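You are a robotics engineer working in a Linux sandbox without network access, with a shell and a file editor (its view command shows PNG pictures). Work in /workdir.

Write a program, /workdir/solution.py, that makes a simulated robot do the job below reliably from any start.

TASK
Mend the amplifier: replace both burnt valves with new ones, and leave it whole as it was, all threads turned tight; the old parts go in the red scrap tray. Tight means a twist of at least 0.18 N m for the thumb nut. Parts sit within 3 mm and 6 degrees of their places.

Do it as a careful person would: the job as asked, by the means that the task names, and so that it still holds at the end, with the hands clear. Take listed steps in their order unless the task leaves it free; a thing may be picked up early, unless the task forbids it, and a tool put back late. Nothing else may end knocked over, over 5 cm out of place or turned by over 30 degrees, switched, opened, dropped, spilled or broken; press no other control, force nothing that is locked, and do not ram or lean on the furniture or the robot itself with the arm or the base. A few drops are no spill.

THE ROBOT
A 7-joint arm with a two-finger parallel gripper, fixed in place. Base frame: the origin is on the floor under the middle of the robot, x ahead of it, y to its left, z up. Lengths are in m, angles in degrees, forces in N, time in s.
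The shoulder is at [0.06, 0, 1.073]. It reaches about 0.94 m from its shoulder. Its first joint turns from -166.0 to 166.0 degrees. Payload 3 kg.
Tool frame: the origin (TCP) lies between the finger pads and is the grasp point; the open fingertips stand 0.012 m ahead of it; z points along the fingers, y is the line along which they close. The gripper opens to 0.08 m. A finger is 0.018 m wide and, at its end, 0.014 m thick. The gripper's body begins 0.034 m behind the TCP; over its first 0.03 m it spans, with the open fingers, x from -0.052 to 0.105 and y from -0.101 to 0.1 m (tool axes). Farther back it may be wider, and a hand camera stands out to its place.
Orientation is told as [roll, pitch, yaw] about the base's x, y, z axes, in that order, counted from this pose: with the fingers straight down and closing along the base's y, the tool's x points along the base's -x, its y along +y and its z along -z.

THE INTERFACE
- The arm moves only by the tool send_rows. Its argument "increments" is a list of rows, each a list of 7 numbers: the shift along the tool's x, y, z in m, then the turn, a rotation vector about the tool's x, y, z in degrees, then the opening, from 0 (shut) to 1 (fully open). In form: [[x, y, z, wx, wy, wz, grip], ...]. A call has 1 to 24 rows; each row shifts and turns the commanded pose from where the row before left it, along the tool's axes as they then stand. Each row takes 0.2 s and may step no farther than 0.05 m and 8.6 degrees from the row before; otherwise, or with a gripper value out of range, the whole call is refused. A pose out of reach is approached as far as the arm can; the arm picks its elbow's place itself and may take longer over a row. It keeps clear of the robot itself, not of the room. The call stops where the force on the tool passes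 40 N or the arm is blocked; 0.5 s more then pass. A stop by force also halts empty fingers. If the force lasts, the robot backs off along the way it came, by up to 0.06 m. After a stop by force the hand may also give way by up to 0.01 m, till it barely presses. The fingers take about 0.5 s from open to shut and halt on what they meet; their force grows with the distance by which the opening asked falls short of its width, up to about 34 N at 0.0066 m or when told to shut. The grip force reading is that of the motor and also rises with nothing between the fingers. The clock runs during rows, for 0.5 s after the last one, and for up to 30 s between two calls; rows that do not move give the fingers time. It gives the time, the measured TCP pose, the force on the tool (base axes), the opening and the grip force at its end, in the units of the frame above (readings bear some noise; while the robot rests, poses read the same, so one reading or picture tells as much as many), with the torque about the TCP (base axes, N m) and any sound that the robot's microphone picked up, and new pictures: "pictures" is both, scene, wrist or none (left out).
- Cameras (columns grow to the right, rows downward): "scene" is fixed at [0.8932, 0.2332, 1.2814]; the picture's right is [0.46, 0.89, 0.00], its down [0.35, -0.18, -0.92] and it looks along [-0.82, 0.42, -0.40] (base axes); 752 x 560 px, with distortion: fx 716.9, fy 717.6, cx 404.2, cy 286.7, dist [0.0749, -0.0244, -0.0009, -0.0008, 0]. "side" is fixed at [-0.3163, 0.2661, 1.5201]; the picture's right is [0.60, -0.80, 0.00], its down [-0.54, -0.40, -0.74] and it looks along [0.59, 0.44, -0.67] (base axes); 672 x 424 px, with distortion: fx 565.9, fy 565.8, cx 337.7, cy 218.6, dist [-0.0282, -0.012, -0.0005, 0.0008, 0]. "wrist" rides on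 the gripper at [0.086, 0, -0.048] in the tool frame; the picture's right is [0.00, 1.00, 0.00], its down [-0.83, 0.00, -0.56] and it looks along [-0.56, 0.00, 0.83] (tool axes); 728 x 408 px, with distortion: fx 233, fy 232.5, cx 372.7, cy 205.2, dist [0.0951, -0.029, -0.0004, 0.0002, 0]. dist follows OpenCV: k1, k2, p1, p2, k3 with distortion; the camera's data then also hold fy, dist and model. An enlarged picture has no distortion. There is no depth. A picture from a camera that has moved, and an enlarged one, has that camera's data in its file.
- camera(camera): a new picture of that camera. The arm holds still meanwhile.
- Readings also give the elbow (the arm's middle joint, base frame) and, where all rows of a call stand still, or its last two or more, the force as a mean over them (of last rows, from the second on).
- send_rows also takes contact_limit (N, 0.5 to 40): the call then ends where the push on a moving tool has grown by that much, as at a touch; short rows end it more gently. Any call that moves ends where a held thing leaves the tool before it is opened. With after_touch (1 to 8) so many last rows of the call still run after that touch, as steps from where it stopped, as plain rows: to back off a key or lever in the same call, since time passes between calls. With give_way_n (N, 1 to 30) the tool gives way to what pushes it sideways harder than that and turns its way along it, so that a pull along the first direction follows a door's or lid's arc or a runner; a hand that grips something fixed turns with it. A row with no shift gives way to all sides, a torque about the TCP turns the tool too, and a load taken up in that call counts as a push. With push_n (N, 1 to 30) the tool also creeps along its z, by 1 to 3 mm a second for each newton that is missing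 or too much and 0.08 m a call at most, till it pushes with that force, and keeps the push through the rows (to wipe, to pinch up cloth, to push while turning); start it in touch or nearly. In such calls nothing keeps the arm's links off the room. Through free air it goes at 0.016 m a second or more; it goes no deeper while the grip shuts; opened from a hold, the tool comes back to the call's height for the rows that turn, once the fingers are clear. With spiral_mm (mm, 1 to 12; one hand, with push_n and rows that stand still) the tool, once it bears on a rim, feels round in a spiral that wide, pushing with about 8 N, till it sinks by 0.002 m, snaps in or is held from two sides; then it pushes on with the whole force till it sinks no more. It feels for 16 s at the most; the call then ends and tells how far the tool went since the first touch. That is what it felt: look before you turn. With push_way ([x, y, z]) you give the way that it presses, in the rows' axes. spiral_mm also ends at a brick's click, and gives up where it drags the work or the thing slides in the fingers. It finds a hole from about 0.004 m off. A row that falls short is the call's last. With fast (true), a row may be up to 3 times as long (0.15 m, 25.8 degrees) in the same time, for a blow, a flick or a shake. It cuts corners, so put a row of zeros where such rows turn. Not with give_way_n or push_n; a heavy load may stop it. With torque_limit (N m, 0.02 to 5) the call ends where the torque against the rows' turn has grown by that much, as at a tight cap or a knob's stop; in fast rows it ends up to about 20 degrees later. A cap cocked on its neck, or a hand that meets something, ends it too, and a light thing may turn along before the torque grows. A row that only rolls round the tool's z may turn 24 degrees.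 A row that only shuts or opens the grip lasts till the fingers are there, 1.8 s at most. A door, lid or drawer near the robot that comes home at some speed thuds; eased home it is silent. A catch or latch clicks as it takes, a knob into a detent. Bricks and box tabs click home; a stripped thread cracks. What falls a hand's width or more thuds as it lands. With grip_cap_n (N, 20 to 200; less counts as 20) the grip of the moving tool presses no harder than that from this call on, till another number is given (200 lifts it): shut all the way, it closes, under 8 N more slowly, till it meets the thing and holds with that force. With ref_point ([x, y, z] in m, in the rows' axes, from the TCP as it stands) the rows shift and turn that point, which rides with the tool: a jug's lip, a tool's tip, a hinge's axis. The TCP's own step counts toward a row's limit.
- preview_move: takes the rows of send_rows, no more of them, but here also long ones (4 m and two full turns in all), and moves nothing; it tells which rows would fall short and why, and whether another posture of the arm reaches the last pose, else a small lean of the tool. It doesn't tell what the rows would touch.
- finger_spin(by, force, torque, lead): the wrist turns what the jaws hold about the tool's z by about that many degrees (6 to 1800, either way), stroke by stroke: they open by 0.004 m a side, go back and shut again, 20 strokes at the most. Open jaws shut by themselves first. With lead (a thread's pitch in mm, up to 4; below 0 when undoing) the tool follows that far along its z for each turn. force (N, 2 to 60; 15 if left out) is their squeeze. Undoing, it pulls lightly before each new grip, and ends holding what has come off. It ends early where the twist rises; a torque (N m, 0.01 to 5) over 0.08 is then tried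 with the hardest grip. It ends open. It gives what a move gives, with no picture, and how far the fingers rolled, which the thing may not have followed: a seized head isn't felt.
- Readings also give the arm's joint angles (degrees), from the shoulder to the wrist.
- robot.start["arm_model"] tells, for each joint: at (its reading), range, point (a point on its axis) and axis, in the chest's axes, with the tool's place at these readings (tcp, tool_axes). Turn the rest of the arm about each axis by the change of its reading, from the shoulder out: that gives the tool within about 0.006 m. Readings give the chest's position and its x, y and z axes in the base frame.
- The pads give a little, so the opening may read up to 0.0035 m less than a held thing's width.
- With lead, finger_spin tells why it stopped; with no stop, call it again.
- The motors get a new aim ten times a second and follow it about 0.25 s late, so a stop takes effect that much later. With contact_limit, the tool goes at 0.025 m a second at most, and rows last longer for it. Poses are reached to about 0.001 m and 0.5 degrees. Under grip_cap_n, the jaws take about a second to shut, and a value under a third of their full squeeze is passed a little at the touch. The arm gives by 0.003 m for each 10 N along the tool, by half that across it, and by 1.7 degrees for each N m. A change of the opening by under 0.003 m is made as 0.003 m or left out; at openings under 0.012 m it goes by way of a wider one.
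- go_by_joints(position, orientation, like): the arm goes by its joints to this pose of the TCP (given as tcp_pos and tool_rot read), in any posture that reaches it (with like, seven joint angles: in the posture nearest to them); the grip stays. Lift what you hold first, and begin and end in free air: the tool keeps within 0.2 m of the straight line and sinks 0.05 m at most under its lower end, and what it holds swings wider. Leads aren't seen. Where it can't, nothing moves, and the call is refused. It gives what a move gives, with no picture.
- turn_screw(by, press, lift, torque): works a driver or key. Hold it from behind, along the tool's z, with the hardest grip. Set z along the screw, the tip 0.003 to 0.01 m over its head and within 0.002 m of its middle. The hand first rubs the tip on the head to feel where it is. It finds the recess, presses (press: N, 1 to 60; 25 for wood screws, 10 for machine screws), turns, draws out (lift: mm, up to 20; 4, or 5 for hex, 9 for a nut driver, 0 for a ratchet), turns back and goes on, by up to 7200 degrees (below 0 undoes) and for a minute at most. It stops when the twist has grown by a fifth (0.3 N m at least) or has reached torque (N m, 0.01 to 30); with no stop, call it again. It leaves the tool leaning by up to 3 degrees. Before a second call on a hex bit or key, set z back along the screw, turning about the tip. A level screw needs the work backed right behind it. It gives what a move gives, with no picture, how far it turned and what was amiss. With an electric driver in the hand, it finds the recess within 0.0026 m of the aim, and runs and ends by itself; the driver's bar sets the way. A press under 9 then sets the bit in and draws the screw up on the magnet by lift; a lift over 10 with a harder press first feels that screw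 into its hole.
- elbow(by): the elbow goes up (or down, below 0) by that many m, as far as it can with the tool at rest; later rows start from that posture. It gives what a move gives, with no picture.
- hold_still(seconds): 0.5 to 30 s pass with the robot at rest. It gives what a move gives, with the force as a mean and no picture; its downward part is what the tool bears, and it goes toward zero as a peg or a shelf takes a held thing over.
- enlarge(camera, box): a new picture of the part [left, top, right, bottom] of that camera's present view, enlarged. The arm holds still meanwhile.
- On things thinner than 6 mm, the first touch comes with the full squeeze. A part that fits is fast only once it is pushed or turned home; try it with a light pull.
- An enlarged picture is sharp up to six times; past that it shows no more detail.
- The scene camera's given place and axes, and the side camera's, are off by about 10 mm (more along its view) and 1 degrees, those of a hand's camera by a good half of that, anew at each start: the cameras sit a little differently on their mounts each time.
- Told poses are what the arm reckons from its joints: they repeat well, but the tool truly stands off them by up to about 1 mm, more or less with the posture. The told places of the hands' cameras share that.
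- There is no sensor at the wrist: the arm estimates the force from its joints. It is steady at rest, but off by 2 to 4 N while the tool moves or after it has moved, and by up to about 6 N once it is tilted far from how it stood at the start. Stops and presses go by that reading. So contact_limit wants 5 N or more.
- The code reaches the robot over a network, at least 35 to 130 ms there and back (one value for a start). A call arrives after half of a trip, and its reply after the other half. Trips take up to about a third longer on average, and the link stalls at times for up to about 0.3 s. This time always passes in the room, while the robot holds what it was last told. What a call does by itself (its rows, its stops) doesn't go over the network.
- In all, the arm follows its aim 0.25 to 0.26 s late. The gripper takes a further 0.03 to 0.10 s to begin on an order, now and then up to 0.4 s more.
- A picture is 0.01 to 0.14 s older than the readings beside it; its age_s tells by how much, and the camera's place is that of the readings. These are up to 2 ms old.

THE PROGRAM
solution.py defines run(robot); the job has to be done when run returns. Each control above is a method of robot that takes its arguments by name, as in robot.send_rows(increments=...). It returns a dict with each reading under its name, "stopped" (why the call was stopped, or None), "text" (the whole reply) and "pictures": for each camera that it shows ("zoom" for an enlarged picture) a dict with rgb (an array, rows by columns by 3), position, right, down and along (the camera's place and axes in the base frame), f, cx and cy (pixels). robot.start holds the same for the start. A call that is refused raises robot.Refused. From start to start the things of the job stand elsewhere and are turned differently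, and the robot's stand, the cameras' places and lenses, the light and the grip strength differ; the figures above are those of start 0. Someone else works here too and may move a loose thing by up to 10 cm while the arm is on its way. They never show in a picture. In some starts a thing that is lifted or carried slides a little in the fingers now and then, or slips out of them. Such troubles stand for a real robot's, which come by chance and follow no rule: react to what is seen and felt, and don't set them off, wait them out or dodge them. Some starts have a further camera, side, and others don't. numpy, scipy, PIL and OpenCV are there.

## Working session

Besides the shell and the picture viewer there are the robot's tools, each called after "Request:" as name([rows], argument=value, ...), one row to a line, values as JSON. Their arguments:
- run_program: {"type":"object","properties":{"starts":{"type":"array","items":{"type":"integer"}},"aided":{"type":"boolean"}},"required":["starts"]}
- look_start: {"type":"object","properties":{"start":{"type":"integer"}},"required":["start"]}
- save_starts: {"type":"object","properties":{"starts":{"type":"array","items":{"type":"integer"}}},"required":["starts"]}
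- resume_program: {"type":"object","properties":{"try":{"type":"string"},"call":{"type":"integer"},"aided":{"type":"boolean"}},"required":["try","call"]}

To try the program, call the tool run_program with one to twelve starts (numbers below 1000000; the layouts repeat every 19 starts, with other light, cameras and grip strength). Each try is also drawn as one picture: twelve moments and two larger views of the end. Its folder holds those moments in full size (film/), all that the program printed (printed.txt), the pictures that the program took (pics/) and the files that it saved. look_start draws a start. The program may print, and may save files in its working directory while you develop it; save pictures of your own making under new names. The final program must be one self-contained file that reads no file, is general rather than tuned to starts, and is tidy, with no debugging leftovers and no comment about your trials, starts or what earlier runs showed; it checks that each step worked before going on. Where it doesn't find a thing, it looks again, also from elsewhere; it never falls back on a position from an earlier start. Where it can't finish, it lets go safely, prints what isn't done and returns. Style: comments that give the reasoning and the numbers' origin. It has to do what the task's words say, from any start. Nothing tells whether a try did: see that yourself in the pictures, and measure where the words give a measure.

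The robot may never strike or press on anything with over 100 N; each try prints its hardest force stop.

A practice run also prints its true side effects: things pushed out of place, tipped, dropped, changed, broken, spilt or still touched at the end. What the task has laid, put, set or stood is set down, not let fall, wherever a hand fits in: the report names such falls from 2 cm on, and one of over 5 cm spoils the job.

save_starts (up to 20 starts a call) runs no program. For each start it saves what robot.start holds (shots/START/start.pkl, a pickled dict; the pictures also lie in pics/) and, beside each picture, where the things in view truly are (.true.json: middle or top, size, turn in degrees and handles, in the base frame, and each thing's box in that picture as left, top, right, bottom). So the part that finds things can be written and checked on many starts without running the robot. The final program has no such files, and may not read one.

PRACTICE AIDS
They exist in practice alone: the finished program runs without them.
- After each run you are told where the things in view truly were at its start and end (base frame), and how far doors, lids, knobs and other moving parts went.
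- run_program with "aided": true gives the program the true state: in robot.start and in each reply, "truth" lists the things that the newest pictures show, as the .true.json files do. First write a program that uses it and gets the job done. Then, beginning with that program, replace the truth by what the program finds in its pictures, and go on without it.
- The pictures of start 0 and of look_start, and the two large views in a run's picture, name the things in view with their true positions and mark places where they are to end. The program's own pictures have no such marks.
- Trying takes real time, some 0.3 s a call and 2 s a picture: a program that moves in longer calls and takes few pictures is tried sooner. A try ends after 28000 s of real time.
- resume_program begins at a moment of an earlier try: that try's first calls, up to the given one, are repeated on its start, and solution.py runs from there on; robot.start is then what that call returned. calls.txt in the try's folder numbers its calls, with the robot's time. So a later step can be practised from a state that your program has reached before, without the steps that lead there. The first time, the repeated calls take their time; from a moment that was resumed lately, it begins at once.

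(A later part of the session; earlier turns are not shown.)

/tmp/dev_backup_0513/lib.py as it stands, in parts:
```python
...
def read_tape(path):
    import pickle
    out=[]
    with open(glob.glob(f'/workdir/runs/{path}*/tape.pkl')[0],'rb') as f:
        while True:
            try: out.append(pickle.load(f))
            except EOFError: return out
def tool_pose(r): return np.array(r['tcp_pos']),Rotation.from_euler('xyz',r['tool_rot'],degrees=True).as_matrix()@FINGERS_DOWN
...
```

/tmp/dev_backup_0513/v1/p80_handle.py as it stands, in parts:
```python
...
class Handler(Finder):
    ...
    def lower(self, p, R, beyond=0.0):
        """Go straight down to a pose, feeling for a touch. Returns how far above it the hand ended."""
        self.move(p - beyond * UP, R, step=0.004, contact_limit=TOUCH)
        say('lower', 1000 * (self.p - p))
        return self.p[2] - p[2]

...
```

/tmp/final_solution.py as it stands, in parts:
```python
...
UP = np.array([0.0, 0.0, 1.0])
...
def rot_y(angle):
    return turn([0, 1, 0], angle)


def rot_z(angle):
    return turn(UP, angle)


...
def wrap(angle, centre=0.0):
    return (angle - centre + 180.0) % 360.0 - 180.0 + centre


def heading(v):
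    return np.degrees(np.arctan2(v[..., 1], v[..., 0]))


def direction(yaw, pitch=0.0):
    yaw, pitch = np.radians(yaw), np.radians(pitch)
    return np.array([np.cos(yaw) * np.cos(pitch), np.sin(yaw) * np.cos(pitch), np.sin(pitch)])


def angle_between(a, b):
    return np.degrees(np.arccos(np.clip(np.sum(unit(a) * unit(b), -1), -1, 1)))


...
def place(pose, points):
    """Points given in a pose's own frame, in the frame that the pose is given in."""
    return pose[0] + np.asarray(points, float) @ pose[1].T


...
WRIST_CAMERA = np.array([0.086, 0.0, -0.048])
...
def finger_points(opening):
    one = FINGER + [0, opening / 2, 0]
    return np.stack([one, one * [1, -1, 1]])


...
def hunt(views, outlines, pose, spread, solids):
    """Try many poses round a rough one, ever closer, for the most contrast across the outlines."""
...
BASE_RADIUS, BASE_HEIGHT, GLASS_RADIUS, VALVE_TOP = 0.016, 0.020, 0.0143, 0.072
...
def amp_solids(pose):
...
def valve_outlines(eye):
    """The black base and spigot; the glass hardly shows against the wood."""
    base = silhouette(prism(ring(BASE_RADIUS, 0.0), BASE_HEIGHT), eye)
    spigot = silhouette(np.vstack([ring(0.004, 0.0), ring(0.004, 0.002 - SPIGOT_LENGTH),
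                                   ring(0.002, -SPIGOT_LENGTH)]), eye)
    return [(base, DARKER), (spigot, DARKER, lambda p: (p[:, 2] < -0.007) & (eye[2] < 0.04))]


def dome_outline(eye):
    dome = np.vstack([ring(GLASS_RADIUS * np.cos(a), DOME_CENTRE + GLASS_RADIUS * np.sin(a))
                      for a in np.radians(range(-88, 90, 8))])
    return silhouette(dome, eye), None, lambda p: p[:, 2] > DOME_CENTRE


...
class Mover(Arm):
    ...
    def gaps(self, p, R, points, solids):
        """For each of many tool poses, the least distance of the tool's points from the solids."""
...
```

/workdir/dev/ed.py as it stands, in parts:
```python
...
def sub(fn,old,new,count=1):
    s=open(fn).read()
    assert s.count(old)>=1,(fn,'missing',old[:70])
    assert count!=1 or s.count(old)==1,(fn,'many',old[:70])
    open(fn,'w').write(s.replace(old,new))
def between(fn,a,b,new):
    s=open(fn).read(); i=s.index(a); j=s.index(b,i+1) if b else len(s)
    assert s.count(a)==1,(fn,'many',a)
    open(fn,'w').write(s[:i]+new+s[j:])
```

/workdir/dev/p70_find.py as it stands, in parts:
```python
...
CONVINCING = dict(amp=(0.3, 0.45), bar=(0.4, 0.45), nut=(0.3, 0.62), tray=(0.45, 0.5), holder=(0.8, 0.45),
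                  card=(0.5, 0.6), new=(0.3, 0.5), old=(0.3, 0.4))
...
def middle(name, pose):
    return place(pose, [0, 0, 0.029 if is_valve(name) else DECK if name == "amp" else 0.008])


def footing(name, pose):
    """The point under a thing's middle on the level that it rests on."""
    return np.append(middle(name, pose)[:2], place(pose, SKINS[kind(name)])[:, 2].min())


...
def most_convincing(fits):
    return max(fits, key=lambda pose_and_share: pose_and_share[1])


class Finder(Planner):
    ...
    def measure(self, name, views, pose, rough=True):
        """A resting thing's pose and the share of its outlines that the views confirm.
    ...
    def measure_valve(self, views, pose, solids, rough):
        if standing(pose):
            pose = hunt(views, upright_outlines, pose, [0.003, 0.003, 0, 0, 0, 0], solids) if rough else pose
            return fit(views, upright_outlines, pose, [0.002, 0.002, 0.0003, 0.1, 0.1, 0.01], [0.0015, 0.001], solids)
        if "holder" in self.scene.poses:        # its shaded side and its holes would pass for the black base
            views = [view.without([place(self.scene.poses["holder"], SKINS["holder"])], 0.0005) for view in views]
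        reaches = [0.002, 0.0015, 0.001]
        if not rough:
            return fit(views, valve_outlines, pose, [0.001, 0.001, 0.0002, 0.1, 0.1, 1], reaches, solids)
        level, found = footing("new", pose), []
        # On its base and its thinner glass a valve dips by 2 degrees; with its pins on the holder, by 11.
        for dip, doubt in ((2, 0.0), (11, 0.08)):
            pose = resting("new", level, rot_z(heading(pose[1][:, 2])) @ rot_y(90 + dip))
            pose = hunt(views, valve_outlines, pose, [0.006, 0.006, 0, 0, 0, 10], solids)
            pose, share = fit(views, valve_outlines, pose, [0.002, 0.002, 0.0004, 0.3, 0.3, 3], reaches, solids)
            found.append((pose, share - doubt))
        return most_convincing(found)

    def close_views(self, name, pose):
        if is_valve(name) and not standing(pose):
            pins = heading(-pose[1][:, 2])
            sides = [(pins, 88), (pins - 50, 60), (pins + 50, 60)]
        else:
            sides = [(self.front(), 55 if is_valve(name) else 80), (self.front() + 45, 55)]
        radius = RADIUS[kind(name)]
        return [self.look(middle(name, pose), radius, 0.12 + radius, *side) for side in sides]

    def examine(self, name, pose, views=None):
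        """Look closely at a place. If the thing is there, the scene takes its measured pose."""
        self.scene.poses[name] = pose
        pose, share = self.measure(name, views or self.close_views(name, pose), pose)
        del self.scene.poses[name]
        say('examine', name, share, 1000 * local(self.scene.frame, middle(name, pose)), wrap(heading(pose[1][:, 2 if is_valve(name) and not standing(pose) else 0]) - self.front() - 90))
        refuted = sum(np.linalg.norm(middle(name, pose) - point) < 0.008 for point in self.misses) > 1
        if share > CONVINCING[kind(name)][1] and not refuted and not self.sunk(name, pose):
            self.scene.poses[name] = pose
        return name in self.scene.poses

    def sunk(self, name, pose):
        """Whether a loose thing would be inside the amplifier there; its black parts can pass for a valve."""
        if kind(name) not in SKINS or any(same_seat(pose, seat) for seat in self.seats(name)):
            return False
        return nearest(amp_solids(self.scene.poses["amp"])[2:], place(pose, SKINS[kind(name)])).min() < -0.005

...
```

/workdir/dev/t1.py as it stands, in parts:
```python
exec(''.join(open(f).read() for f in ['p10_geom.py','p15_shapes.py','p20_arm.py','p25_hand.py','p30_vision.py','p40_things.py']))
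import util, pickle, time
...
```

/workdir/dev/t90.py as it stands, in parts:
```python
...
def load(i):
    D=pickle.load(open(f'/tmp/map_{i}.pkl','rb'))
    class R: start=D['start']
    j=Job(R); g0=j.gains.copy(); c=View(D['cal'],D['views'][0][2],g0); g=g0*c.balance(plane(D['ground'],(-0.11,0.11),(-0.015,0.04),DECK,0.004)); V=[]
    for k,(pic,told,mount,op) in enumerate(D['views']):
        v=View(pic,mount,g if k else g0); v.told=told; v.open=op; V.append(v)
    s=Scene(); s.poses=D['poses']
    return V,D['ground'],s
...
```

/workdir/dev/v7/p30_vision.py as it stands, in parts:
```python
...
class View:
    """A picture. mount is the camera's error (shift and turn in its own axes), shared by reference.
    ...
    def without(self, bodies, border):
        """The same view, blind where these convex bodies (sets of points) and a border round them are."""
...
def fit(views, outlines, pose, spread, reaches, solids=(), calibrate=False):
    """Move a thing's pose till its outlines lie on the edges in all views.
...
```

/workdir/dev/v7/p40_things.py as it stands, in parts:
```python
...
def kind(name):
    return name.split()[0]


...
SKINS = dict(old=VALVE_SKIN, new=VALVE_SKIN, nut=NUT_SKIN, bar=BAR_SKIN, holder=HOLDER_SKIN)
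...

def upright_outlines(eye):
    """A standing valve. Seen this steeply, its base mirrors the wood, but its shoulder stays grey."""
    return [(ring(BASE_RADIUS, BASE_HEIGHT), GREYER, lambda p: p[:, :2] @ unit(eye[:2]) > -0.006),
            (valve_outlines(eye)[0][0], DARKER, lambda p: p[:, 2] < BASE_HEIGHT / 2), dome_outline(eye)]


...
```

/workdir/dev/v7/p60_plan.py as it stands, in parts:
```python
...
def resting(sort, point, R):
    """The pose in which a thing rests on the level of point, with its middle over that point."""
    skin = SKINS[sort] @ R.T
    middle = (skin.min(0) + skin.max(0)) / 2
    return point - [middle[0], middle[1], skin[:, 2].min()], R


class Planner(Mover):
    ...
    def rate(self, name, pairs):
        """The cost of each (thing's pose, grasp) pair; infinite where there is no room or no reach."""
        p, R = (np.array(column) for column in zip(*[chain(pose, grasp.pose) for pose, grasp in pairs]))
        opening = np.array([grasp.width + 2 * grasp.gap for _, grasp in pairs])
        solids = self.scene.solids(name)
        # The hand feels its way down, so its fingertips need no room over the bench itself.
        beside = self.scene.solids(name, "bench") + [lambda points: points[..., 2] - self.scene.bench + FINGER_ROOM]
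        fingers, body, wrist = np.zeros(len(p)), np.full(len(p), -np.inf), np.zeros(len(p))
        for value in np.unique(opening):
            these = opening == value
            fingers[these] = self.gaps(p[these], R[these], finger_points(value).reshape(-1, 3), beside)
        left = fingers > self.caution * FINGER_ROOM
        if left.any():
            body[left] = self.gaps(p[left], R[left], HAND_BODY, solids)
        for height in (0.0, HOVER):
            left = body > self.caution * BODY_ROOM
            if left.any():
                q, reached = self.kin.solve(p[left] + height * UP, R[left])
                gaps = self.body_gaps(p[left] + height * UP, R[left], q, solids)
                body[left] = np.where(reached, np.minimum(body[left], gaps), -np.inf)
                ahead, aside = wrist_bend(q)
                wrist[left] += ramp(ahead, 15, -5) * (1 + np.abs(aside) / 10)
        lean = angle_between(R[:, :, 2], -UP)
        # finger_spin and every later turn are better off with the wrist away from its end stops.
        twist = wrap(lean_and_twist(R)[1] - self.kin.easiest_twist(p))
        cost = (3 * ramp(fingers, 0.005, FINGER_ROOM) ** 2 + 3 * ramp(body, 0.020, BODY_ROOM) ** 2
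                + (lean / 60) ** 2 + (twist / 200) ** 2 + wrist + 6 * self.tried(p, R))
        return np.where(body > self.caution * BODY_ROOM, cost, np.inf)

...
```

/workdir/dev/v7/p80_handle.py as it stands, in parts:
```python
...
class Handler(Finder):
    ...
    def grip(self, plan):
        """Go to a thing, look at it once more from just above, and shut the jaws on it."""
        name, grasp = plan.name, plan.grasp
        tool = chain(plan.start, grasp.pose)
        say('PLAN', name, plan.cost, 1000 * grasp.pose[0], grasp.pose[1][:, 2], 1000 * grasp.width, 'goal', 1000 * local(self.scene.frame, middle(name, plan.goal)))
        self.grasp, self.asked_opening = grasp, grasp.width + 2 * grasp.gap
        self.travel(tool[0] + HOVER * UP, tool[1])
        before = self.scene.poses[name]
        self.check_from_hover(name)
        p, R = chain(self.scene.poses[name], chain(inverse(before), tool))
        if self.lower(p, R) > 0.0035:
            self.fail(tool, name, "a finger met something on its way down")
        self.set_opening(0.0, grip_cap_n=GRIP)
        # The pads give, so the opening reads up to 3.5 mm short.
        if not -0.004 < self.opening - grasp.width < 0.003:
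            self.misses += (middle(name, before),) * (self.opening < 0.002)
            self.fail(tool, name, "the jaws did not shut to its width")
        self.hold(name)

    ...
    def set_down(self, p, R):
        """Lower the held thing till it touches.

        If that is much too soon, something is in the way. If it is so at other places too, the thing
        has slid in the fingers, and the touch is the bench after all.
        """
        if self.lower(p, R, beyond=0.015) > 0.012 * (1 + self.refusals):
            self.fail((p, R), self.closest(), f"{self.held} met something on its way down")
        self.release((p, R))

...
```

```bash
cd /workdir/dev; show(){ echo "== $1"; W=135 ./lg 049_start$1 | grep -v "spot new\|^@[0-9]* lower" | grep -B$3 -A$4 "$2" | cut -c1-135; }; show 511 "slipped" 2 32; show 512 "MISHAP" 6 5;  show 508 "MISHAP" 7 12; show 510 "force" 3 3
```

```text
== 511
@110 confirm new 1 0.8827 [1.0221,0.3876,-0.0004] -0.0625
#114 send_r 24r t404 [0.4164,0.361,0.8707] [-6,0,114] F [0,0,2] Tz -0.1 o 0.0 26 q [50,12,-5,140,-2,23,-66] stopped in row 12: the held
@114 MISHAP new 1: it slipped out of the fingers
@119 examine new 1 0.2754 [237.9155,43.8958,53.7156] 179.0373
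@127 examine new 1 0.7562 [364.5634,-22.661,15.8384] -90.0045
@127 PLAN new 1 18.1243 [-8.0,0.0,10.0] [1.0,0.0,-0.0] 32.0 goal [75.6975,-129.4808,15.6762]
@130 confirm new 1 0.6873 [-0.1757,-0.1206,-0.0625] 0.1491
#135 send_r 24r contact=6.0 t455 [0.2016,0.3847,0.7641] [0,-2,105] F [1,0,1] Tz 0.04 o 0.0306 38 q [68,21,2,153,3,5,-38] stopped in row
@143 examine new 1 0.6843 [75.2644,-130.2425,15.561] -31.7063
@143 PLAN new 1 8.4284 [-1.8794,0.0,49.684] [0.9397,0.0,-0.342] 28.6 goal [242.8435,43.5467,53.6848]
@146 confirm new 1 0.7919 [-0.0736,1.0175,0.0063] 0.0234
@148 MISHAP new 1: the jaws did not shut to its width
@157 examine new 1 0.7157 [75.2395,-129.9866,15.4745] -31.8509
@157 PLAN new 1 14.4112 [-1.8794,0.0,49.684] [0.9397,0.0,-0.342] 28.6 goal [242.8435,43.5467,53.6848]
@160 confirm new 1 0.8023 [-0.5037,0.5101,-0.013] -0.2
@162 MISHAP new 1: the jaws did not shut to its width
@171 examine new 1 0.7212 [75.3907,-130.1362,15.2363] -31.6246
@180 examine new 1 0.7624 [43.5647,-110.6694,15.5042] 148.9896
@180 PLAN bar 7.984 [0.0,0.0,13.8] [0.0,0.0,-1.0] 32.0 goal [30.2184,-175.6763,8.0]
@183 confirm bar 0.9832 [-0.0833,-0.0276,-0.0744] -0.0288
#188 send_r 24r contact=6.0 t582 [0.1414,0.3678,0.753] [0,0,135] F [0,1,1] Tz 0.07 o 0.0309 38 q [56,22,12,154,-43,6,-25] stopped in ro
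@194 examine bar 0.9903 [29.7997,-174.834,8.0428] -0.0865
@194 PLAN new 0 10.0984 [-3.0,-8.9066,36.6625] [1.0,-0.0,-0.0] 74.1202 goal [-105.5138,-130.7015,15.6762]
@196 confirm new 0 0.1769 [-0.2458,0.1545,-0.0093] 0.0334
@196 MISHAP new 0: it does not seem to be where it was
@203 examine new 0 0.2001 [378.8587,38.5151,19.5802] 106.9994
@212 examine new 0 0.3036 [437.0593,39.0213,15.5693] -171.751
@219 examine new 0 0.7231 [406.0753,45.1244,15.5877] 89.2102
@219 PLAN holder 8.6728 [0.0,0.0,19.0] [0.0,0.0,-1.0] 56.0 goal [-104.9997,-174.9993,8.01]
@221 confirm holder 0.9501 [0.1563,-0.1327,-0.1149] -0.13
#227 send_r 24r contact=6.0 t679 [0.0463,0.4635,0.7595] [0,0,134] F [1,1,2] Tz 0.02 o 0.0557 38 q [56,30,28,139,-45,20,-10] stopped in 
@233 examine holder 0.9485 [-104.6231,-174.6628,8.1793] 179.4713
@233 PLAN new 1 10.6718 [-5.0,0.0,49.0] [1.0,0.0,-0.0] 28.6 goal [-138.6237,-174.3595,53.1778]
@236 confirm new 1 0.7796 [-0.2983,0.2457,-0.0603] -0.1397
#243 send_r 23r contact=6.0 t720 [0.0183,0.487,0.8145] [-54,90,140] F [2,-1,2] Tz 0.37 o 0.0274 38 q [107,46,13,118,-81,102,-16] stoppe
== 512
#214 send_r 23r contact=6.0 t616 [0.562,0.5485,0.9024] [0,0,135] F [-2,-2,-1] Tz -0.04 o 0.0305 43 q [38,47,14,75,-12,60,-82] stopped i
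#216 send_r 15r contact=6.0 t620 [0.5619,0.5485,0.8836] [0,0,135] F [-1,1,0] Tz -0.11 o 0.0305 43 q [38,48,14,76,-12,58,-82] stopped in
@222 amp again 0.9997 [-0.5775,0.1826,0.2188] [0.0035,0.0048,-0.1216]
@226 examine bar 0.9728 [-0.2656,0.6362,137.9076] -0.1607
@226 PLAN nut 0.2556 [0.0,0.0,14.8] [0.0,0.0,-1.0] 26.0 goal [0.0,0.0,146.0]
@228 confirm nut 0.9896 [0.4709,-0.2936,-0.1083] -0.0
@230 MISHAP nut: the jaws did not shut to its width
@236 examine nut 0.0073 [-63.6754,-89.8756,12.8287] 25.1394
@238 spot nut 1.0 [13.3395,-74.4091,8.0]
@238 spot nut 0.671 [101.3395,-222.4091,8.0]
@238 spot nut 0.6031 [81.3395,-226.4091,8.0]
@238 spot nut 0.4787 [-164.6605,-250.4091,8.0]
== 508
#223 send_r 1r t630 [0.4638,0.5748,0.8427] [0,20,90] F [-4,-9,25] Tz -0.14 o 0.0275 41 q [48,56,15,65,-23,79,-23]  heard: snap
@223 pushed 0.014 [0.4638,0.5748,0.8427] [-3.5,-8.6,25.0] True
@226 PLAN bar 0.7053 [0.0,0.0,13.8] [0.0,0.0,-1.0] 32.0 goal [0.0,0.0,138.0]
@228 confirm bar 0.991 [-0.3723,0.0375,0.0948] -0.0743
@233 confirm amp 0.5466 [0.0565,0.0159,-0.0075] 0.0881
#234 send_r 23r contact=6.0 t655 [0.4912,0.5484,0.8876] [0,0,135] F [1,1,1] Tz 0.01 o 0.0306 41 q [30,41,26,90,-21,53,-71] stopped in r
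#236 send_r 9r contact=6.0 t657 [0.4907,0.5472,0.8879] [0,0,135] F [-1,1,0] Tz 0.02 o 0.0306 41 q [30,41,26,91,-21,53,-72] stopped in r
@236 MISHAP amp: the bar does not go down onto its post
@241 amp again 0.9018 [-0.4073,-0.3531,-0.0232] [-0.0006,-0.0014,-0.0801]
#243 send_r 24r contact=6.0 t672 [0.2932,0.4982,0.7579] [0,0,135] F [1,1,0] Tz -0.09 o 0.0306 40 q [40,36,22,123,-31,26,-49] stopped in
#245 send_r 12r contact=6.0 t675 [0.2931,0.4977,0.7581] [0,0,135] F [2,2,1] Tz -0.14 o 0.0306 41 q [40,36,22,123,-31,26,-49] stopped in
@251 examine bar 0.9906 [-104.187,-175.5909,7.8854] 0.0171
@251 PLAN bar 6.8615 [0.0,0.0,13.8] [0.0,0.0,-1.0] 32.0 goal [0.0,0.0,138.0]
@253 confirm bar 0.9929 [0.3538,0.7039,0.3966] -0.064
@258 confirm amp 0.5475 [-0.2492,0.1508,-0.0006] -0.0335
#259 send_r 23r contact=6.0 t698 [0.4913,0.5481,0.8848] [0,0,135] F [0,1,2] Tz -0.01 o 0.0306 41 q [30,42,27,90,-22,53,-71] stopped in 
@265 amp again 0.9493 [0.1803,-0.0122,0.271] [0.0005,-0.001,-0.0516]
@269 examine bar 0.967 [0.5312,0.8049,137.6249] 0.169
@269 PLAN nut 1.0813 [0.0,0.0,14.8] [0.0,0.0,-1.0] 26.0 goal [0.0,0.0,146.0]
@271 confirm nut 1.0 [0.4368,0.7413,-0.1256] -0.0
== 510
@45 examine new 1 0.6719 [366.3888,59.125,15.3565] -39.0837
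@45 PLAN nut 0.0706 [0.0,0.0,14.8] [0.0,0.0,-1.0] 26.0 goal [0.0,0.0,146.0]
@47 confirm nut 0.7201 [0.1045,0.1705,-0.0929] 0.0
#50 finger force=20 by=-1800 torque=1.0 lead=-0.8 t153 [0.4559,0.513,0.8955] [0,0,-85] F [1,0,0] Tz 0.16 o 0.0395 0 q [9,42,50,102,-40,
@50 spin 2.7141
#53 finger force=20 by=-1800 torque=1.0 lead=-0.8 t226 [0.4557,0.5136,0.8984] [1,0,-84] F [2,0,0] Tz 0.17 o 0.0403 0 q [7,43,53,102,-42
@53 spin 5.6147
#56 finger force=20 by=-1800 torque=1.0 lead=-0.8 t271 [0.4557,0.5124,0.9029] [0,0,-85] F [1,0,-1] Tz 0.05 o 0.0255 17 q [6,43,54,103,-
@56 spin 10.1144
#62 send_r 24r contact=6.0 t288 [0.343,0.4632,0.7543] [0,0,44] F [1,0,1] Tz 0.34 o 0.0251 35 q [42,35,14,126,-22,22,29] stopped in row 
@68 examine nut 0.9949 [-44.8666,-114.4251,7.9022] 45.1063
--
@242 confirm nut 1.0 [-0.043,-0.147,-0.0855] -0.0
@247 confirm bar 0.948 [-0.2798,0.0569,-0.4612] 0.1204
#248 send_r 20r contact=6.0 t654 [0.4554,0.513,0.8991] [0,0,135] F [0,-1,0] Tz 0.19 o 0.0251 37 q [43,29,10,105,-7,47,-78] stopped in r
#249 finger force=20 by=360 torque=0.3 lead=0.8 t672 [0.4558,0.5124,0.898] [0,0,-45] F [0,0,-1] Tz -0.02 o 0.0395 0 q [61,29,-9,104,6,4
@249 spin 5.214
#252 finger force=20 by=720 torque=0.3 lead=0.8 t722 [0.4558,0.5124,0.8961] [0,0,-45] F [2,0,0] Tz 0.09 o 0.0395 0 q [58,29,-6,105,4,46
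@252 spin 3.3139
#255 finger force=20 by=720 torque=0.3 lead=0.8 t773 [0.4556,0.5127,0.8968] [0,0,-46] F [1,1,-1] Tz 0.08 o 0.0395 0 q [59,29,-7,105,5,4
@255 spin 4.0139
#258 finger force=20 by=720 torque=0.3 lead=0.8 t818 [0.4557,0.5122,0.8969] [0,0,83] F [1,0,0] Tz 0.05 o 0.0399 0 q [42,30,11,105,-8,47
@258 spin 4.1139
@266 twists 0.0433 [0.0,0.31,0.33]
#270 send_r 13r contact=6.0 t832 [0.4555,0.5118,0.905] [0,0,52] F [0,-1,2] Tz 0.03 o 0.0 29 q [46,28,7,104,-4,48,3] stopped in row 9: T
```

```bash
cd /workdir/dev; ALL=1 W=175 ./lg 049_start511 143 163 | grep -v "enlarge" | cut -c1-175; W=500 C=3 ./pv 049_start511 143 146 153 160 173 180; grep -n -i "force\|40 N" ../runs/049_start510/log.txt | grep -v "finger" | cut -c1-260 | head -5
```

```text
@143 examine new 1 0.6843 [75.2644,-130.2425,15.561] -31.7063
@143 PLAN new 1 8.4284 [-1.8794,0.0,49.684] [0.9397,0.0,-0.342] 28.6 goal [242.8435,43.5467,53.6848]
#144 send_r 24r t479 [0.2057,0.3471,0.8066] [-5,-20,117] F [0,1,0] Tz 0.11 o 0.0386 0 q [68,11,6,153,103,9,-143] 
#145 send_r 2r t480 [0.2103,0.3472,0.8007] [0,-22,103] F [0,0,1] Tz 0.06 o 0.0386 0 q [67,12,6,152,107,10,-136] 
@146 confirm new 1 0.7919 [-0.0736,1.0175,0.0063] 0.0234
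#147 send_r 19r contact=6.0 t485 [0.2089,0.3482,0.7566] [0,-22,103] F [0,1,2] Tz 0.3 o 0.0386 0 q [70,22,2,146,123,13,-154] 
@147 lower [-0.7568,0.2079,-0.1188]
#148 send_r 1r grip_ca=40.0 t486 [0.209,0.3482,0.7566] [0,-22,103] F [0,1,2] Tz 0.3 o 0.0 30 q [70,22,2,146,123,13,-154] 
@148 MISHAP new 1: the jaws did not shut to its width
#149 send_r 1r t487 [0.209,0.3482,0.7566] [0,-22,103] F [0,1,2] Tz 0.29 o 0.0099 0 q [70,22,2,146,123,13,-154] 
#150 send_r 4r t488 [0.2097,0.3481,0.802] [0,-22,103] F [1,0,0] Tz 0.27 o 0.0099 0 q [67,12,6,152,109,10,-138] 
#151 send_r 13r t491 [0.1978,0.4466,0.8687] [6,14,90] F [0,0,2] Tz 0.18 o 0.0099 0 q [45,15,28,133,-7,50,-12] 
#153 send_r 24r t497 [0.1987,0.3797,0.8911] [0,0,-135] F [0,0,2] Tz 0.16 o 0.0099 0 q [44,-5,26,155,5,29,-159] 
#154 send_r 1r t498 [0.1983,0.3793,0.8627] [0,0,-135] F [1,0,0] Tz 0.05 o 0.0099 0 q [43,1,27,156,0,24,-155] 
#156 send_r 7r t500 [0.161,0.359,0.8648] [0,0,-90] F [2,0,1] Tz 0.06 o 0.0099 0 q [48,-5,28,161,5,22,-199] 
@157 examine new 1 0.7157 [75.2395,-129.9866,15.4745] -31.8509
@157 PLAN new 1 14.4112 [-1.8794,0.0,49.684] [0.9397,0.0,-0.342] 28.6 goal [242.8435,43.5467,53.6848]
#158 send_r 24r t514 [0.2064,0.3485,0.806] [-5,-20,117] F [0,1,2] Tz 0.13 o 0.039 0 q [38,14,36,151,107,2,-150] 
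#159 send_r 2r t516 [0.2097,0.3467,0.8009] [0,-22,103] F [0,0,1] Tz 0.14 o 0.039 0 q [38,16,34,150,113,3,-146] 
@160 confirm new 1 0.8023 [-0.5037,0.5101,-0.013] -0.2
#161 send_r 19r contact=6.0 t520 [0.2092,0.349,0.7564] [0,-22,103] F [1,0,2] Tz 0.18 o 0.039 0 q [49,24,20,144,129,6,-164] 
@161 lower [-0.0606,1.3464,-0.2252]
#162 send_r 1r grip_ca=40.0 t521 [0.2093,0.349,0.7564] [0,-22,103] F [1,0,2] Tz 0.18 o 0.0 30 q [49,24,20,144,129,6,-164] 
@162 MISHAP new 1: the jaws did not shut to its width
#163 send_r 1r t522 [0.2093,0.349,0.7564] [0,-22,103] F [1,0,2] Tz 0.17 o 0.0099 0 q [49,24,20,144,129,6,-164] 
21:#18 send_r 13r contact=6.0 t34 [0.4553, 0.5117, 0.905] [0, 0, 52] F [1, 0, 0] Tz 0.22 o 0.0 0 q [54, 28, -2, 105, 1, 47, -1] stopped in row 5: the force on the tool passed its limit at 40 N (the readings are from after the stop)Traceback (most recent call last):
  File "/workdir/dev/./pv", line 4, in <module>
    pics(sys.argv[1],[int(a) for a in sys.argv[2:]],int(os.environ.get('W',480)),int(os.environ.get('C',3)))
    ~~~~^^^^^^^^^^^^^^^^^^^^^^^^^^^^^^^^^^^^^^^^^^^^^^^^^^^^^^^^^^^^^^^^^^^^^^^^^^^^^^^^^^^^^^^^^^^^^^^^^^^^
  File "/workdir/dev/lib.py", line 84, in pics
    rgb=list(tape[n][2]['pictures'].values())[0]['rgb']; im=cv2.resize(rgb,(W,int(W*rgb.shape[0]/rgb.shape[1])),interpolation=cv2.INTER_AREA)
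        ~~~~~~~~~~~~~~~~~~~~~~~~~~~~~~~~~~~~~^^^
IndexError: list index out of range
```

View /workdir/pics/a.png

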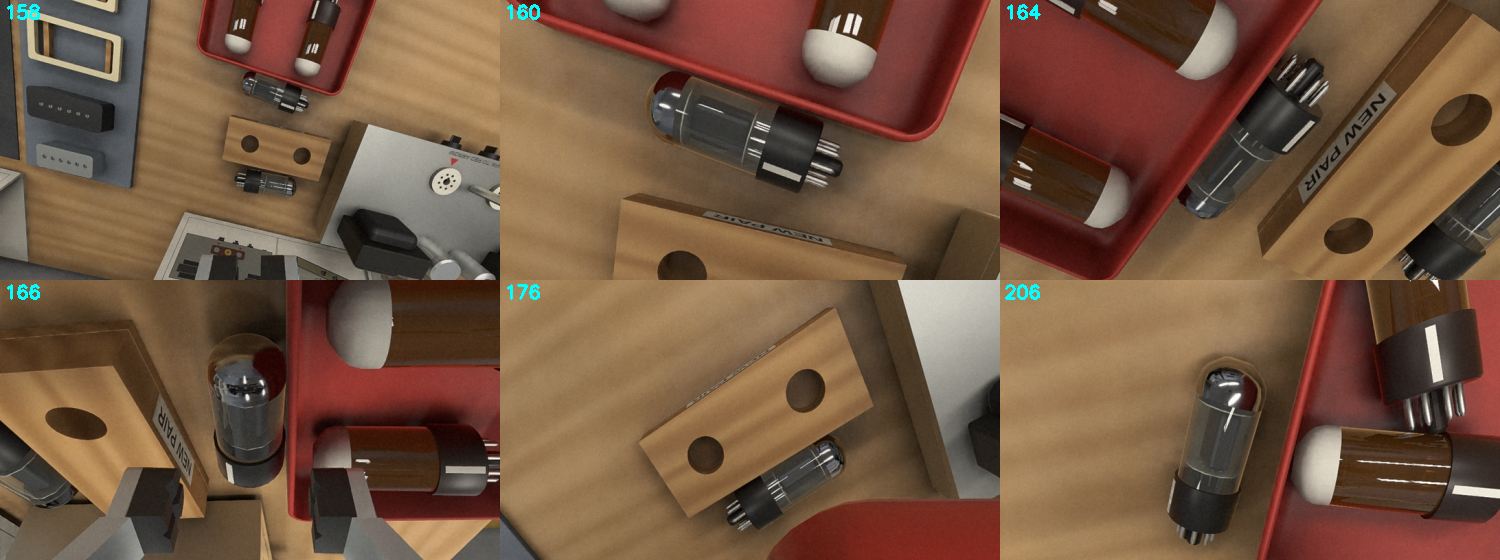

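```bash
cd /workdir/dev; sed -i 's/rgb=list(tape\[n\]\[2\]\[.pictures.\].values())\[0\]\[.rgb.\]; im=cv2.resize(rgb,(W/n=next(k for k in range(n,len(tape)) if tape[k][2].get("pictures")); rgb=list(tape[n][2]["pictures"].values())[0]["rgb"]; im=cv2.resize(rgb,(W/' lib.py; W=500 C=3 ./pv 049_start511 130 139 146 160 173 180; ALL=1 W=220 ./lg 049_start510 15 20;  sed -n '/def feel_top/,/^$/p' p50_motion.py
```

```text
#15 send_r 24r t28 [0.4557,0.5113,0.9281] [0,0,52] F [1,1,0] Tz 0.09 o 0.0 28 q [55,26,-3,104,2,50,-1] 
#16 send_r 20r contact=6.0 t31 [0.4557,0.513,0.9049] [0,0,52] F [0,0,2] Tz 0.16 o 0.0 28 q [54,28,-2,104,1,48,-1] stopped in row 13: TOUCH
@16 lower [0.0205,0.9492,23.3794]
#17 send_r 1r t32 [0.4556,0.5128,0.911] [0,0,52] F [1,0,0] Tz 0.16 o 0.0 27 q [54,28,-2,104,1,48,-1] 
#18 send_r 13r contact=6.0 t34 [0.4553,0.5117,0.905] [0,0,52] F [1,0,0] Tz 0.22 o 0.0 0 q [54,28,-2,105,1,47,-1] stopped in row 5: the force on the tool passed its limit at 40 N (the readings are from after the stop)
@18 lower [-0.3795,-0.3508,23.4794]
#19 send_r 4r t35 [0.4549,0.5113,0.949] [0,0,52] F [2,-2,-1] Tz 0.17 o 0.0 0 q [54,24,-2,104,1,52,-1] 
@19 calibrate [0.4557,0.5121,0.74] -45.1063 0.8577 [0.0032,-0.0022,-0.0126,-0.5629,0.1567,0.4057]
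@19 gains [1.045,0.9825,0.9762]
#20 send_r 8r t40 [0.7367,0.3841,0.9929] [0,0,45] F [2,-1,-1] Tz 0.17 o 0.0 0 q [32,51,-6,52,4,77,-17] 
    def feel_top(self, point, doubt):
        """The height of a flat top near this point, by the shut fingertips; None if they meet none."""
        self.asked_opening = 0.0
        p, R = point + FINGERTIP * UP, down(self.kin.easiest_twist(point) - 45)
        self.travel(p + (doubt + 0.005) * UP, R)
        lowest = doubt + 0.005
        height = self.lower(p - lowest * UP, R) - lowest
        self.rise()
        return point[2] + height if height > -doubt else None
```

View /workdir/pics/a.png

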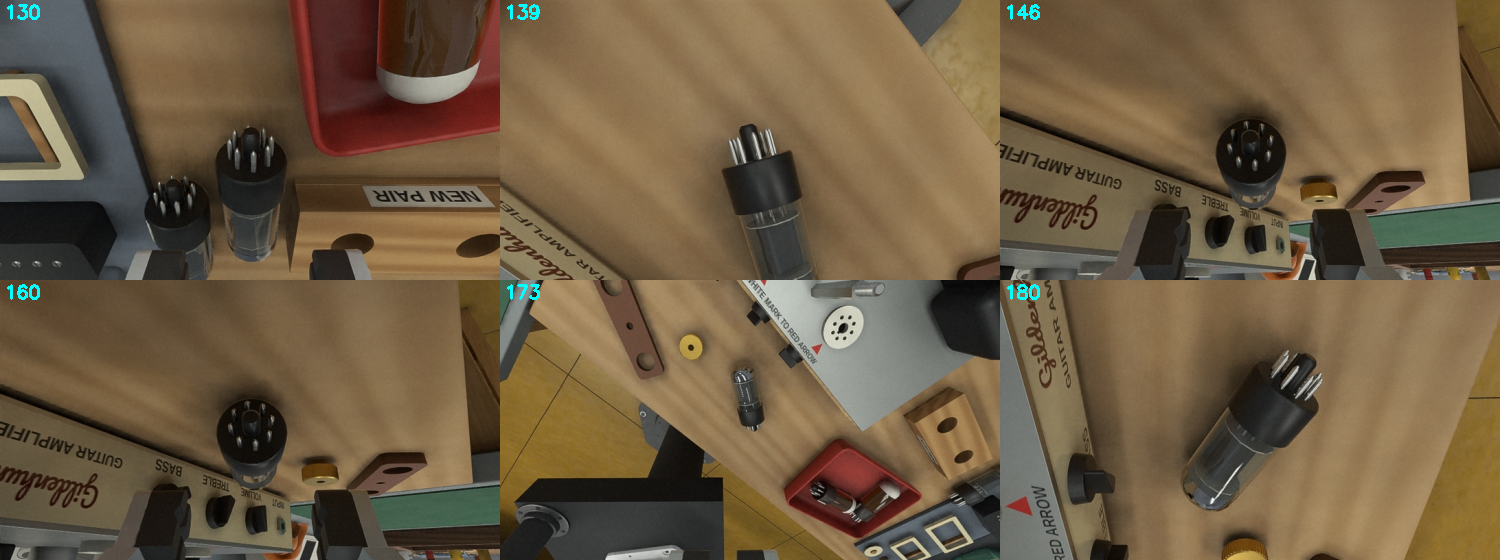

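```bash
cd /workdir/dev; W=135 ./lg 049_start511 119 127 | grep "spot new" | cut -c1-70; sed -n '/^def fit/,/^def /p' p30_vision.py | head -50; cat > t114.py <<'EOF'
from lib import *
import re, ast
def examples(run):
    d='/workdir/runs/'+run; tape=read_tape(run); n=0; gains=np.ones(3); shots=[]
    for line in open(d+'/log.txt'):
        if line.startswith('#'):
            n=int(line.split()[0][1:]); shots+=[n]*('enlarge' in line); continue
        line=line.strip(); w=line.split()
        if not line.startswith(('calibrate','gains','examine new','examine old')): continue
        L=[np.array(ast.literal_eval(x)) for x in re.findall(r'\[[^\[\]]*\]',line)]
        if w[0]=='calibrate': amp=L[0],rot_z(float(line.split('] ')[1].split()[0])); mount=L[1]
        elif w[0]=='gains': gains=L[0]
        elif float(w[3])>0.5 and (L[0][2]<25 or 65<L[0][2]<75):
            views=[]
            for k in shots[-3:]:
                last=[t[2] for t in tape[:k] if t[0] not in('camera','enlarge') and 'tcp_pos' in t[2]][-1]; tool=tool_pose(last)
                v=View(list(tape[k][2]['pictures'].values())[0],mount,gains); v.told=place(tool,WRIST_CAMERA),v.told[1]
                views.append(v.without(place(tool,finger_points(last['opening'])),0.002))
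            R=amp[1]@rot_z(float(w[-1]))@rot_y(92)
            yield n,views,(place(amp,L[0]/1000)-0.029*R[:,2],R),amp
if __name__=='__main__':
  for run in sys.argv[1:]:
    out=[]
    for n,views,pose,amp in examples(run):
        solids=amp_solids(amp)
        flip=place(pose,[0,0,BASE_HEIGHT]),rot_z(180)@pose[1]
        res=[]
        for o in (lambda e:[dome_outline(e)],lambda e:valve_outlines(e)[1:],lambda e:[dome_outline(e),valve_outlines(e)[1]]):
            res.append('%d/%d'%tuple(100*fit(views,o,q,[0.0005]*3+[0.3]*3,[0.0015,0.001],solids)[1] for q in(pose,flip)))
        out.append(f'@{n} '+' '.join(res))
    print(run[-3:],' | '.join(out))
EOF
time ./mk t114.py 049_start511 049_start509 047_start505 048_start456 048_start506 049_start508 048_start507 049_start514 047_start501 049_start517
```

```text
@121 spot new 1 0.3614 [365.5852,-13.1114,16.0]
@121 spot new 1 0.3473 [366.7189,-12.9814,16.0]
@121 spot new 1 0.3333 [363.7095,0.7593,16.0]
@121 spot new 1 0.2921 [360.2068,-4.0996,16.0]
@121 spot new 1 0.2657 [381.5573,7.7324,16.0]
@121 spot new 1 0.2432 [360.7897,-16.1712,16.0]
def fit(views, outlines, pose, spread, reaches, solids=(), calibrate=False):
    """Move a thing's pose till its outlines lie on the edges in all views.

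    spread says how far the pose may be off (shift along and turn about the base's axes). Each
    view may shift by 0.3 mm and 0.05 degrees of its own, for the arm's posture errors; with
    calibrate, the hand camera's mount error is solved too.
    Returns the pose and the share of the outlines that found their edge.
    """
    mount = MOUNT_DOUBT if calibrate else [1e-7] * 6
    own = [slice(12 + 6 * k, 18 + 6 * k) for k in range(len(views))]
    x, first, share = np.zeros(own[-1].stop), pose, 0.0
    for reach in reaches:
        # While the mount is still unknown, each view has to find its edges by itself.
        slack = reach if calibrate and reach > 0.002 else 0.0003
        sigma = np.concatenate([spread, mount] + [[slack] * 3 + [0.05] * 3] * len(views))
        edges = [find_edges(view, pose, outlines, reach, solids, x[6:12] + x[part])
                 for view, part in zip(views, own)]
        for tolerance in np.geomspace(reach, reach / 5, 5):
            normal_matrix, gradient = np.eye(len(x)), x / sigma
            good, total = 0.0, 0
            for view, part, (points, normal, edge, weight) in zip(views, own, edges):
                camera, world = view.pose(x[6:12] + x[part]), place(pose, points)
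                seen = local(camera, world)
                miss = np.sum((view.project(world, x[6:12] + x[part]) - edge) * normal, 1) * seen[:, 2] / view.f[0]
                slope = np.column_stack([normal, -np.sum(normal * seen[:, :2], 1) / seen[:, 2]])
                pull = slope @ camera[1].T
                J = np.zeros((len(points), len(x)))
                J[:, :6] = np.hstack([pull, np.radians(np.cross(world - pose[0], pull))])
                J[:, 6:12] = J[:, part] = np.hstack([-slope, np.radians(np.cross(slope, seen))])
                J *= sigma
                # Neighbouring points share their errors, so each counts as a loose measurement.
                w = weight / (1 + (miss / tolerance) ** 2) ** 2 / max(0.0005, 2 * tolerance) ** 2
                normal_matrix += J.T @ (w[:, None] * J)
                gradient += J.T @ (w * miss)
                good += np.sum(np.sqrt(weight) * (np.abs(miss) < np.maximum(0.0005, seen[:, 2] / view.f[0])))
                total += len(points)
            x -= sigma * np.linalg.solve(normal_matrix, gradient)
            pose, share = (first[0] + x[:3], from_rotvec(x[3:6]) @ first[1]), good / max(total, 30)
    if calibrate:
        views[0].mount += x[6:12]
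    return pose, share

511 @39 72/6 83/31 69/23 | @45 73/20 61/34 71/24 | @127 35/67 24/20 34/58 | @143 10/89 24/20 14/71 | @157 12/85 26/23 15/75 | @171 12/89 26/30 15/83 | @180 71/11 84/9 74/12 | @219 73/17 78/19 72/24 | @294 66/19 80/29 71/24
505 @39 55/8 62/16 53/12 | @159 11/13 0/0 11/13 | @204 6/5 48/0 38/5 | @210 11/0 0/3 11/3 | @217 23/1 13/0 31/1 | @226 6/19 0/3 6/12 | @238 8/0 0/1 8/0 | @246 68/29 63/4 66/21 | @261 79/9 81/21 76/12 | @305 15/11 0/4 15/11 | @318 7/0 0/5 7/5 | @339 13/13 22/0 20/13 | @355 81/6 88/26 67/12 | @371 70/5 77/11 71/6 | @450 61/14 72/2 60/13
506 @40 76/11 79/32 73/16 | @48 57/1 83/16 67/11 | @129 69/3 75/6 71/4 | @201 60/32 78/0 64/28 | @216 62/24 89/14 74/27
507 @39 68/50 47/28 43/42 | @45 71/26 77/7 68/26 | @126 68/18 80/16 68/21 | @179 62/20 83/33 69/25
501 @39 81/2 73/19 76/7
509 @39 70/13 74/31 74/33 | @45 62/54 65/34 66/45 | @126 61/47 75/11 62/46 | @164 63/24 74/17 66/25 | @210 65/26 75/27 65/29 | @315 64/12 86/40 67/34 | @338 64/23 84/25 69/28
456 @40 73/17 77/18 75/20 | @46 70/4 88/34 69/29 | @129 59/8 90/23 69/11 | @199 67/8 57/28 65/16
508 @40 71/26 70/20 69/27 | @46 60/0 68/15 64/15 | @128 69/1 84/14 75/4 | @184 68/2 76/23 71/6
514 @41 78/20 85/11 76/17 | @48 80/5 75/25 79/11 | @129 70/0 80/22 67/5 | @187 68/1 70/8 73/10
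517 @39 67/17 80/26 71/22 | @45 66/1 89/23 67/9 | @126 74/0 74/25 75/22 | @185 72/4 62/20 68/8 | @201 62/1 68/22 61/10
real	0m8.645s
user	0m14.092s
sys	0m0.724s
```

```bash
cd /workdir/dev; cat > /tmp/e.py <<'EOF'
from ed import *
sub('p40_things.py','''def upright_outlines(eye):
''','''def end_outlines(eye):
    return [dome_outline(eye), valve_outlines(eye)[1]]


def upright_outlines(eye):
''')
between('p70_find.py','''        level, found = footing("new", pose), []
''','''    def close_views(self''','''        base, floor, found = place(pose, [0, 0, BASE_HEIGHT / 2]), footing("new", pose)[2], []
        # The base looks alike from either end; the dome and the spigot tell which way the valve points.
        for yaw in heading(pose[1][:, 2]) + np.array([0, 180]):
            level = np.append((base + 0.019 * direction(yaw))[:2], floor)
            # On its base and its thinner glass a valve dips by 2 degrees; with its pins on the holder, by 11.
            for dip, doubt in ((2, 0.0), (11, 0.08)):
                pose = resting("new", level, rot_z(yaw) @ rot_y(90 + dip))
                pose = hunt(views, valve_outlines, pose, [0.006, 0.006, 0, 0, 0, 10], solids)
                pose, share = fit(views, valve_outlines, pose, [0.002, 0.002, 0.0004, 0.3, 0.3, 3], reaches, solids)
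                ends = fit(views, end_outlines, pose, [0.0005] * 3 + [0.3] * 3, reaches[1:], solids)[1]
                # A valve's ends confirm at least 0.4 of their outlines, other black things about 0.2.
                found.append(((pose, min(share, ends + 0.25) - doubt), share + ends - 2 * doubt))
                yaw = heading(pose[1][:, 2])
        return most_convincing(found)[0]

''')
sub('p70_find.py','''        if share > CONVINCING[kind(name)][1] and not refuted and not self.sunk(name, pose):
''','''        if share > CONVINCING[kind(name)][1] and not refuted and not self.impossible(name, pose):
''')
sub('p70_find.py','''    def sunk(self, name, pose):
        """Whether a loose thing would be inside the amplifier there; its black parts can pass for a valve."""
        if kind(name) not in SKINS''','''    def impossible(self, name, pose):
        """Whether its twin lies there, or it would be inside the amplifier, whose black parts can pass for a valve."""
        twins = [middle(name, there) for other, there in self.scene.poses.items() if kind(other) == kind(name)]
        if any(np.linalg.norm(middle(name, pose) - twin) < 0.02 for twin in twins):
            return True
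        if kind(name) not in SKINS''')
sub('p70_find.py','not self.sunk(name, pose)\n','not self.impossible(name, pose)\n')
sub('p60_plan.py','''        opening = np.array([grasp.width + 2 * grasp.gap for _, grasp in pairs])
''','''        jaws = np.array([(grasp.width, grasp.gap) for _, grasp in pairs])
''')
sub('p60_plan.py','''        for value in np.unique(opening):
            these = opening == value
            fingers[these] = self.gaps(p[these], R[these], finger_points(value).reshape(-1, 3), beside)
''','''        for width, gap in np.unique(jaws, axis=0):
            these = np.all(jaws == (width, gap), 1)
            # Open and shut, or the tray's thin wall might get between a finger and the thing.
            points = np.vstack([*finger_points(width + 2 * gap), *finger_points(width)])
            fingers[these] = self.gaps(p[these], R[these], points, beside)
''')
sub('p80_handle.py','''        # The pads give, so the opening reads up to 3.5 mm short.
        if not -0.004 < self.opening - grasp.width < 0.003:
''','''        # The pads give, so the opening reads up to 3.5 mm short. If it reads long, they hold something else too.
        if not -0.004 < self.opening - grasp.width < 0.0015:
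''')
sub('p80_handle.py','''        If that is much too soon, something is in the way. If it is so at other places too, the thing
        has slid in the fingers, and the touch is the bench after all.
        """
        if self.lower(p, R, beyond=0.015) > 0.012 * (1 + self.refusals):
''','''        If that is much too soon, some loose thing has been moved into the way. If it is so at other places
        too, the thing has slid in the fingers, and the touch is the bench after all.
        """
        if self.lower(p, R, beyond=0.015) > 0.012 * (1 + self.refusals):
            self.doubted.update({name: self.scene.poses[name] for name in ("tray", "holder") if name != self.held})
''')
EOF
PYTHONPATH=. python3 /tmp/e.py; grep -n "sunk" *.py | grep -v "^t[0-9]"; cat > t115.py <<'EOF'
from t114 import *
class R: start=pickle.load(open('/workdir/shots/0/start.pkl','rb'))
m=Handler(R); rng=np.random.default_rng(1)
for run in sys.argv[1:]:
    out=[]
    for n,views,pose,amp in examples(run):
        m.scene.poses=dict(amp=amp); m.scene.bench=amp[0][2]; res=[]
        for flip in(0,1):
            q=(place(pose,[0,0,BASE_HEIGHT]),rot_z(180)@pose[1]) if flip else pose
            q=q[0]+[*rng.normal(size=2)*0.003,0],rot_z(rng.normal()*5)@q[1]
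            t=time.time(); r,share=m.measure('new 0',views,q)
            res.append('%d:%d:%d'%(100*share,abs(wrap(heading(r[1][:,2])-heading(pose[1][:,2]))),angle_between(r[1][:,2],UP)-90))
        out.append(f'@{n} '+' '.join(res))
    print(run[-3:],' | '.join(out),'%.1fs'%(time.time()-t))
EOF
time ./mk t115.py 049_start511 049_start509 047_start505 048_start456 048_start506 049_start508 048_start507 049_start514 047_start501 049_start517 048_start524 049_start520 049_start510 049_start512 047_start502 047_start435
```

```text
mock.py:52:    def sunk(self,*a): return False
511 @39 75:0:2 72:0:2 | @45 62:0:2 65:0:1 | @127 75:179:1 76:179:1 | @143 80:179:2 83:179:2 | @157 78:179:2 79:179:2 | @171 81:179:2 82:179:2 | @180 77:0:1 77:0:1 | @219 70:0:1 70:0:1 | @294 81:0:1 78:0:1 0.9s
505 @39 63:0:1 64:0:1 | @159 39:175:2 41:176:2 | @204 65:3:2 65:3:1 | @210 25:1:10 26:0:10 | @217 51:0:2 52:1:2 | @226 44:175:1 24:1:11 | @238 34:0:2 23:4:11 | @246 61:0:2 63:0:2 | @261 72:0:2 73:0:2 | @305 45:16:2 40:11:1 | @318 29:0:1 36:1:2 | @339 40:175:2 0:174:2 | @355 73:0:2 75:0:2 | @371 82:0:2 80:0:2 | @450 71:0:2 72:0:2 0.9s
506 @40 70:0:2 75:0:2 | @48 69:0:1 72:0:1 | @129 78:0:2 79:0:2 | @201 79:0:1 79:0:1 | @216 77:0:1 78:0:1 0.9s
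507 @39 42:2:10 52:2:10 | @45 75:0:1 74:0:1 | @126 78:0:1 76:0:1 | @179 72:0:1 74:0:1 0.9s
501 @39 56:0:1 57:0:1 0.9s
524 @39 75:0:1 73:0:2 | @45 80:0:2 77:0:2 | @125 80:0:1 75:0:1 | @183 77:0:2 78:0:2 0.9s
510 @39 69:0:1 73:0:1 | @45 71:0:2 73:0:2 | @124 69:0:2 69:0:2 | @180 60:0:2 58:0:1 0.9s
502 @39 67:0:1 68:0:1 | @45 61:0:2 64:0:2 | @125 65:0:2 67:0:2 | @184 65:0:2 64:0:1 0.9s
509 @39 60:0:1 60:0:1 | @45 69:0:1 68:0:1 | @126 76:0:1 72:0:1 | @164 69:0:1 66:0:1 | @210 60:0:2 60:0:1 | @315 60:0:2 58:0:1 | @338 81:0:1 84:0:1 0.9s
456 @40 65:0:2 66:0:2 | @46 75:0:1 74:0:1 | @129 80:0:1 80:0:1 | @199 77:0:2 80:0:2 0.9s
508 @40 66:0:2 65:0:2 | @46 66:0:1 69:0:2 | @128 79:0:1 80:0:1 | @184 77:0:1 80:0:1 1.1s
514 @41 62:0:1 65:0:1 | @48 60:0:1 65:0:1 | @129 70:0:2 71:0:1 | @187 67:0:1 68:0:1 0.9s
517 @39 70:0:1 74:0:1 | @45 80:0:1 80:0:1 | @126 72:0:1 75:0:1 | @185 68:0:1 74:0:1 | @201 75:0:1 75:0:1 0.9s
520 @39 60:0:1 63:0:1 0.9s
512 @39 65:0:1 64:0:1 | @45 69:0:1 70:0:1 | @166 79:0:2 80:0:2 0.9s
435 @39 70:0:2 71:0:2 | @45 74:0:1 77:0:1 | @124 72:0:1 75:0:1 | @178 77:0:1 78:0:1 0.9s
real	1m22.287s
user	2m20.518s
sys	0m0.936s
```

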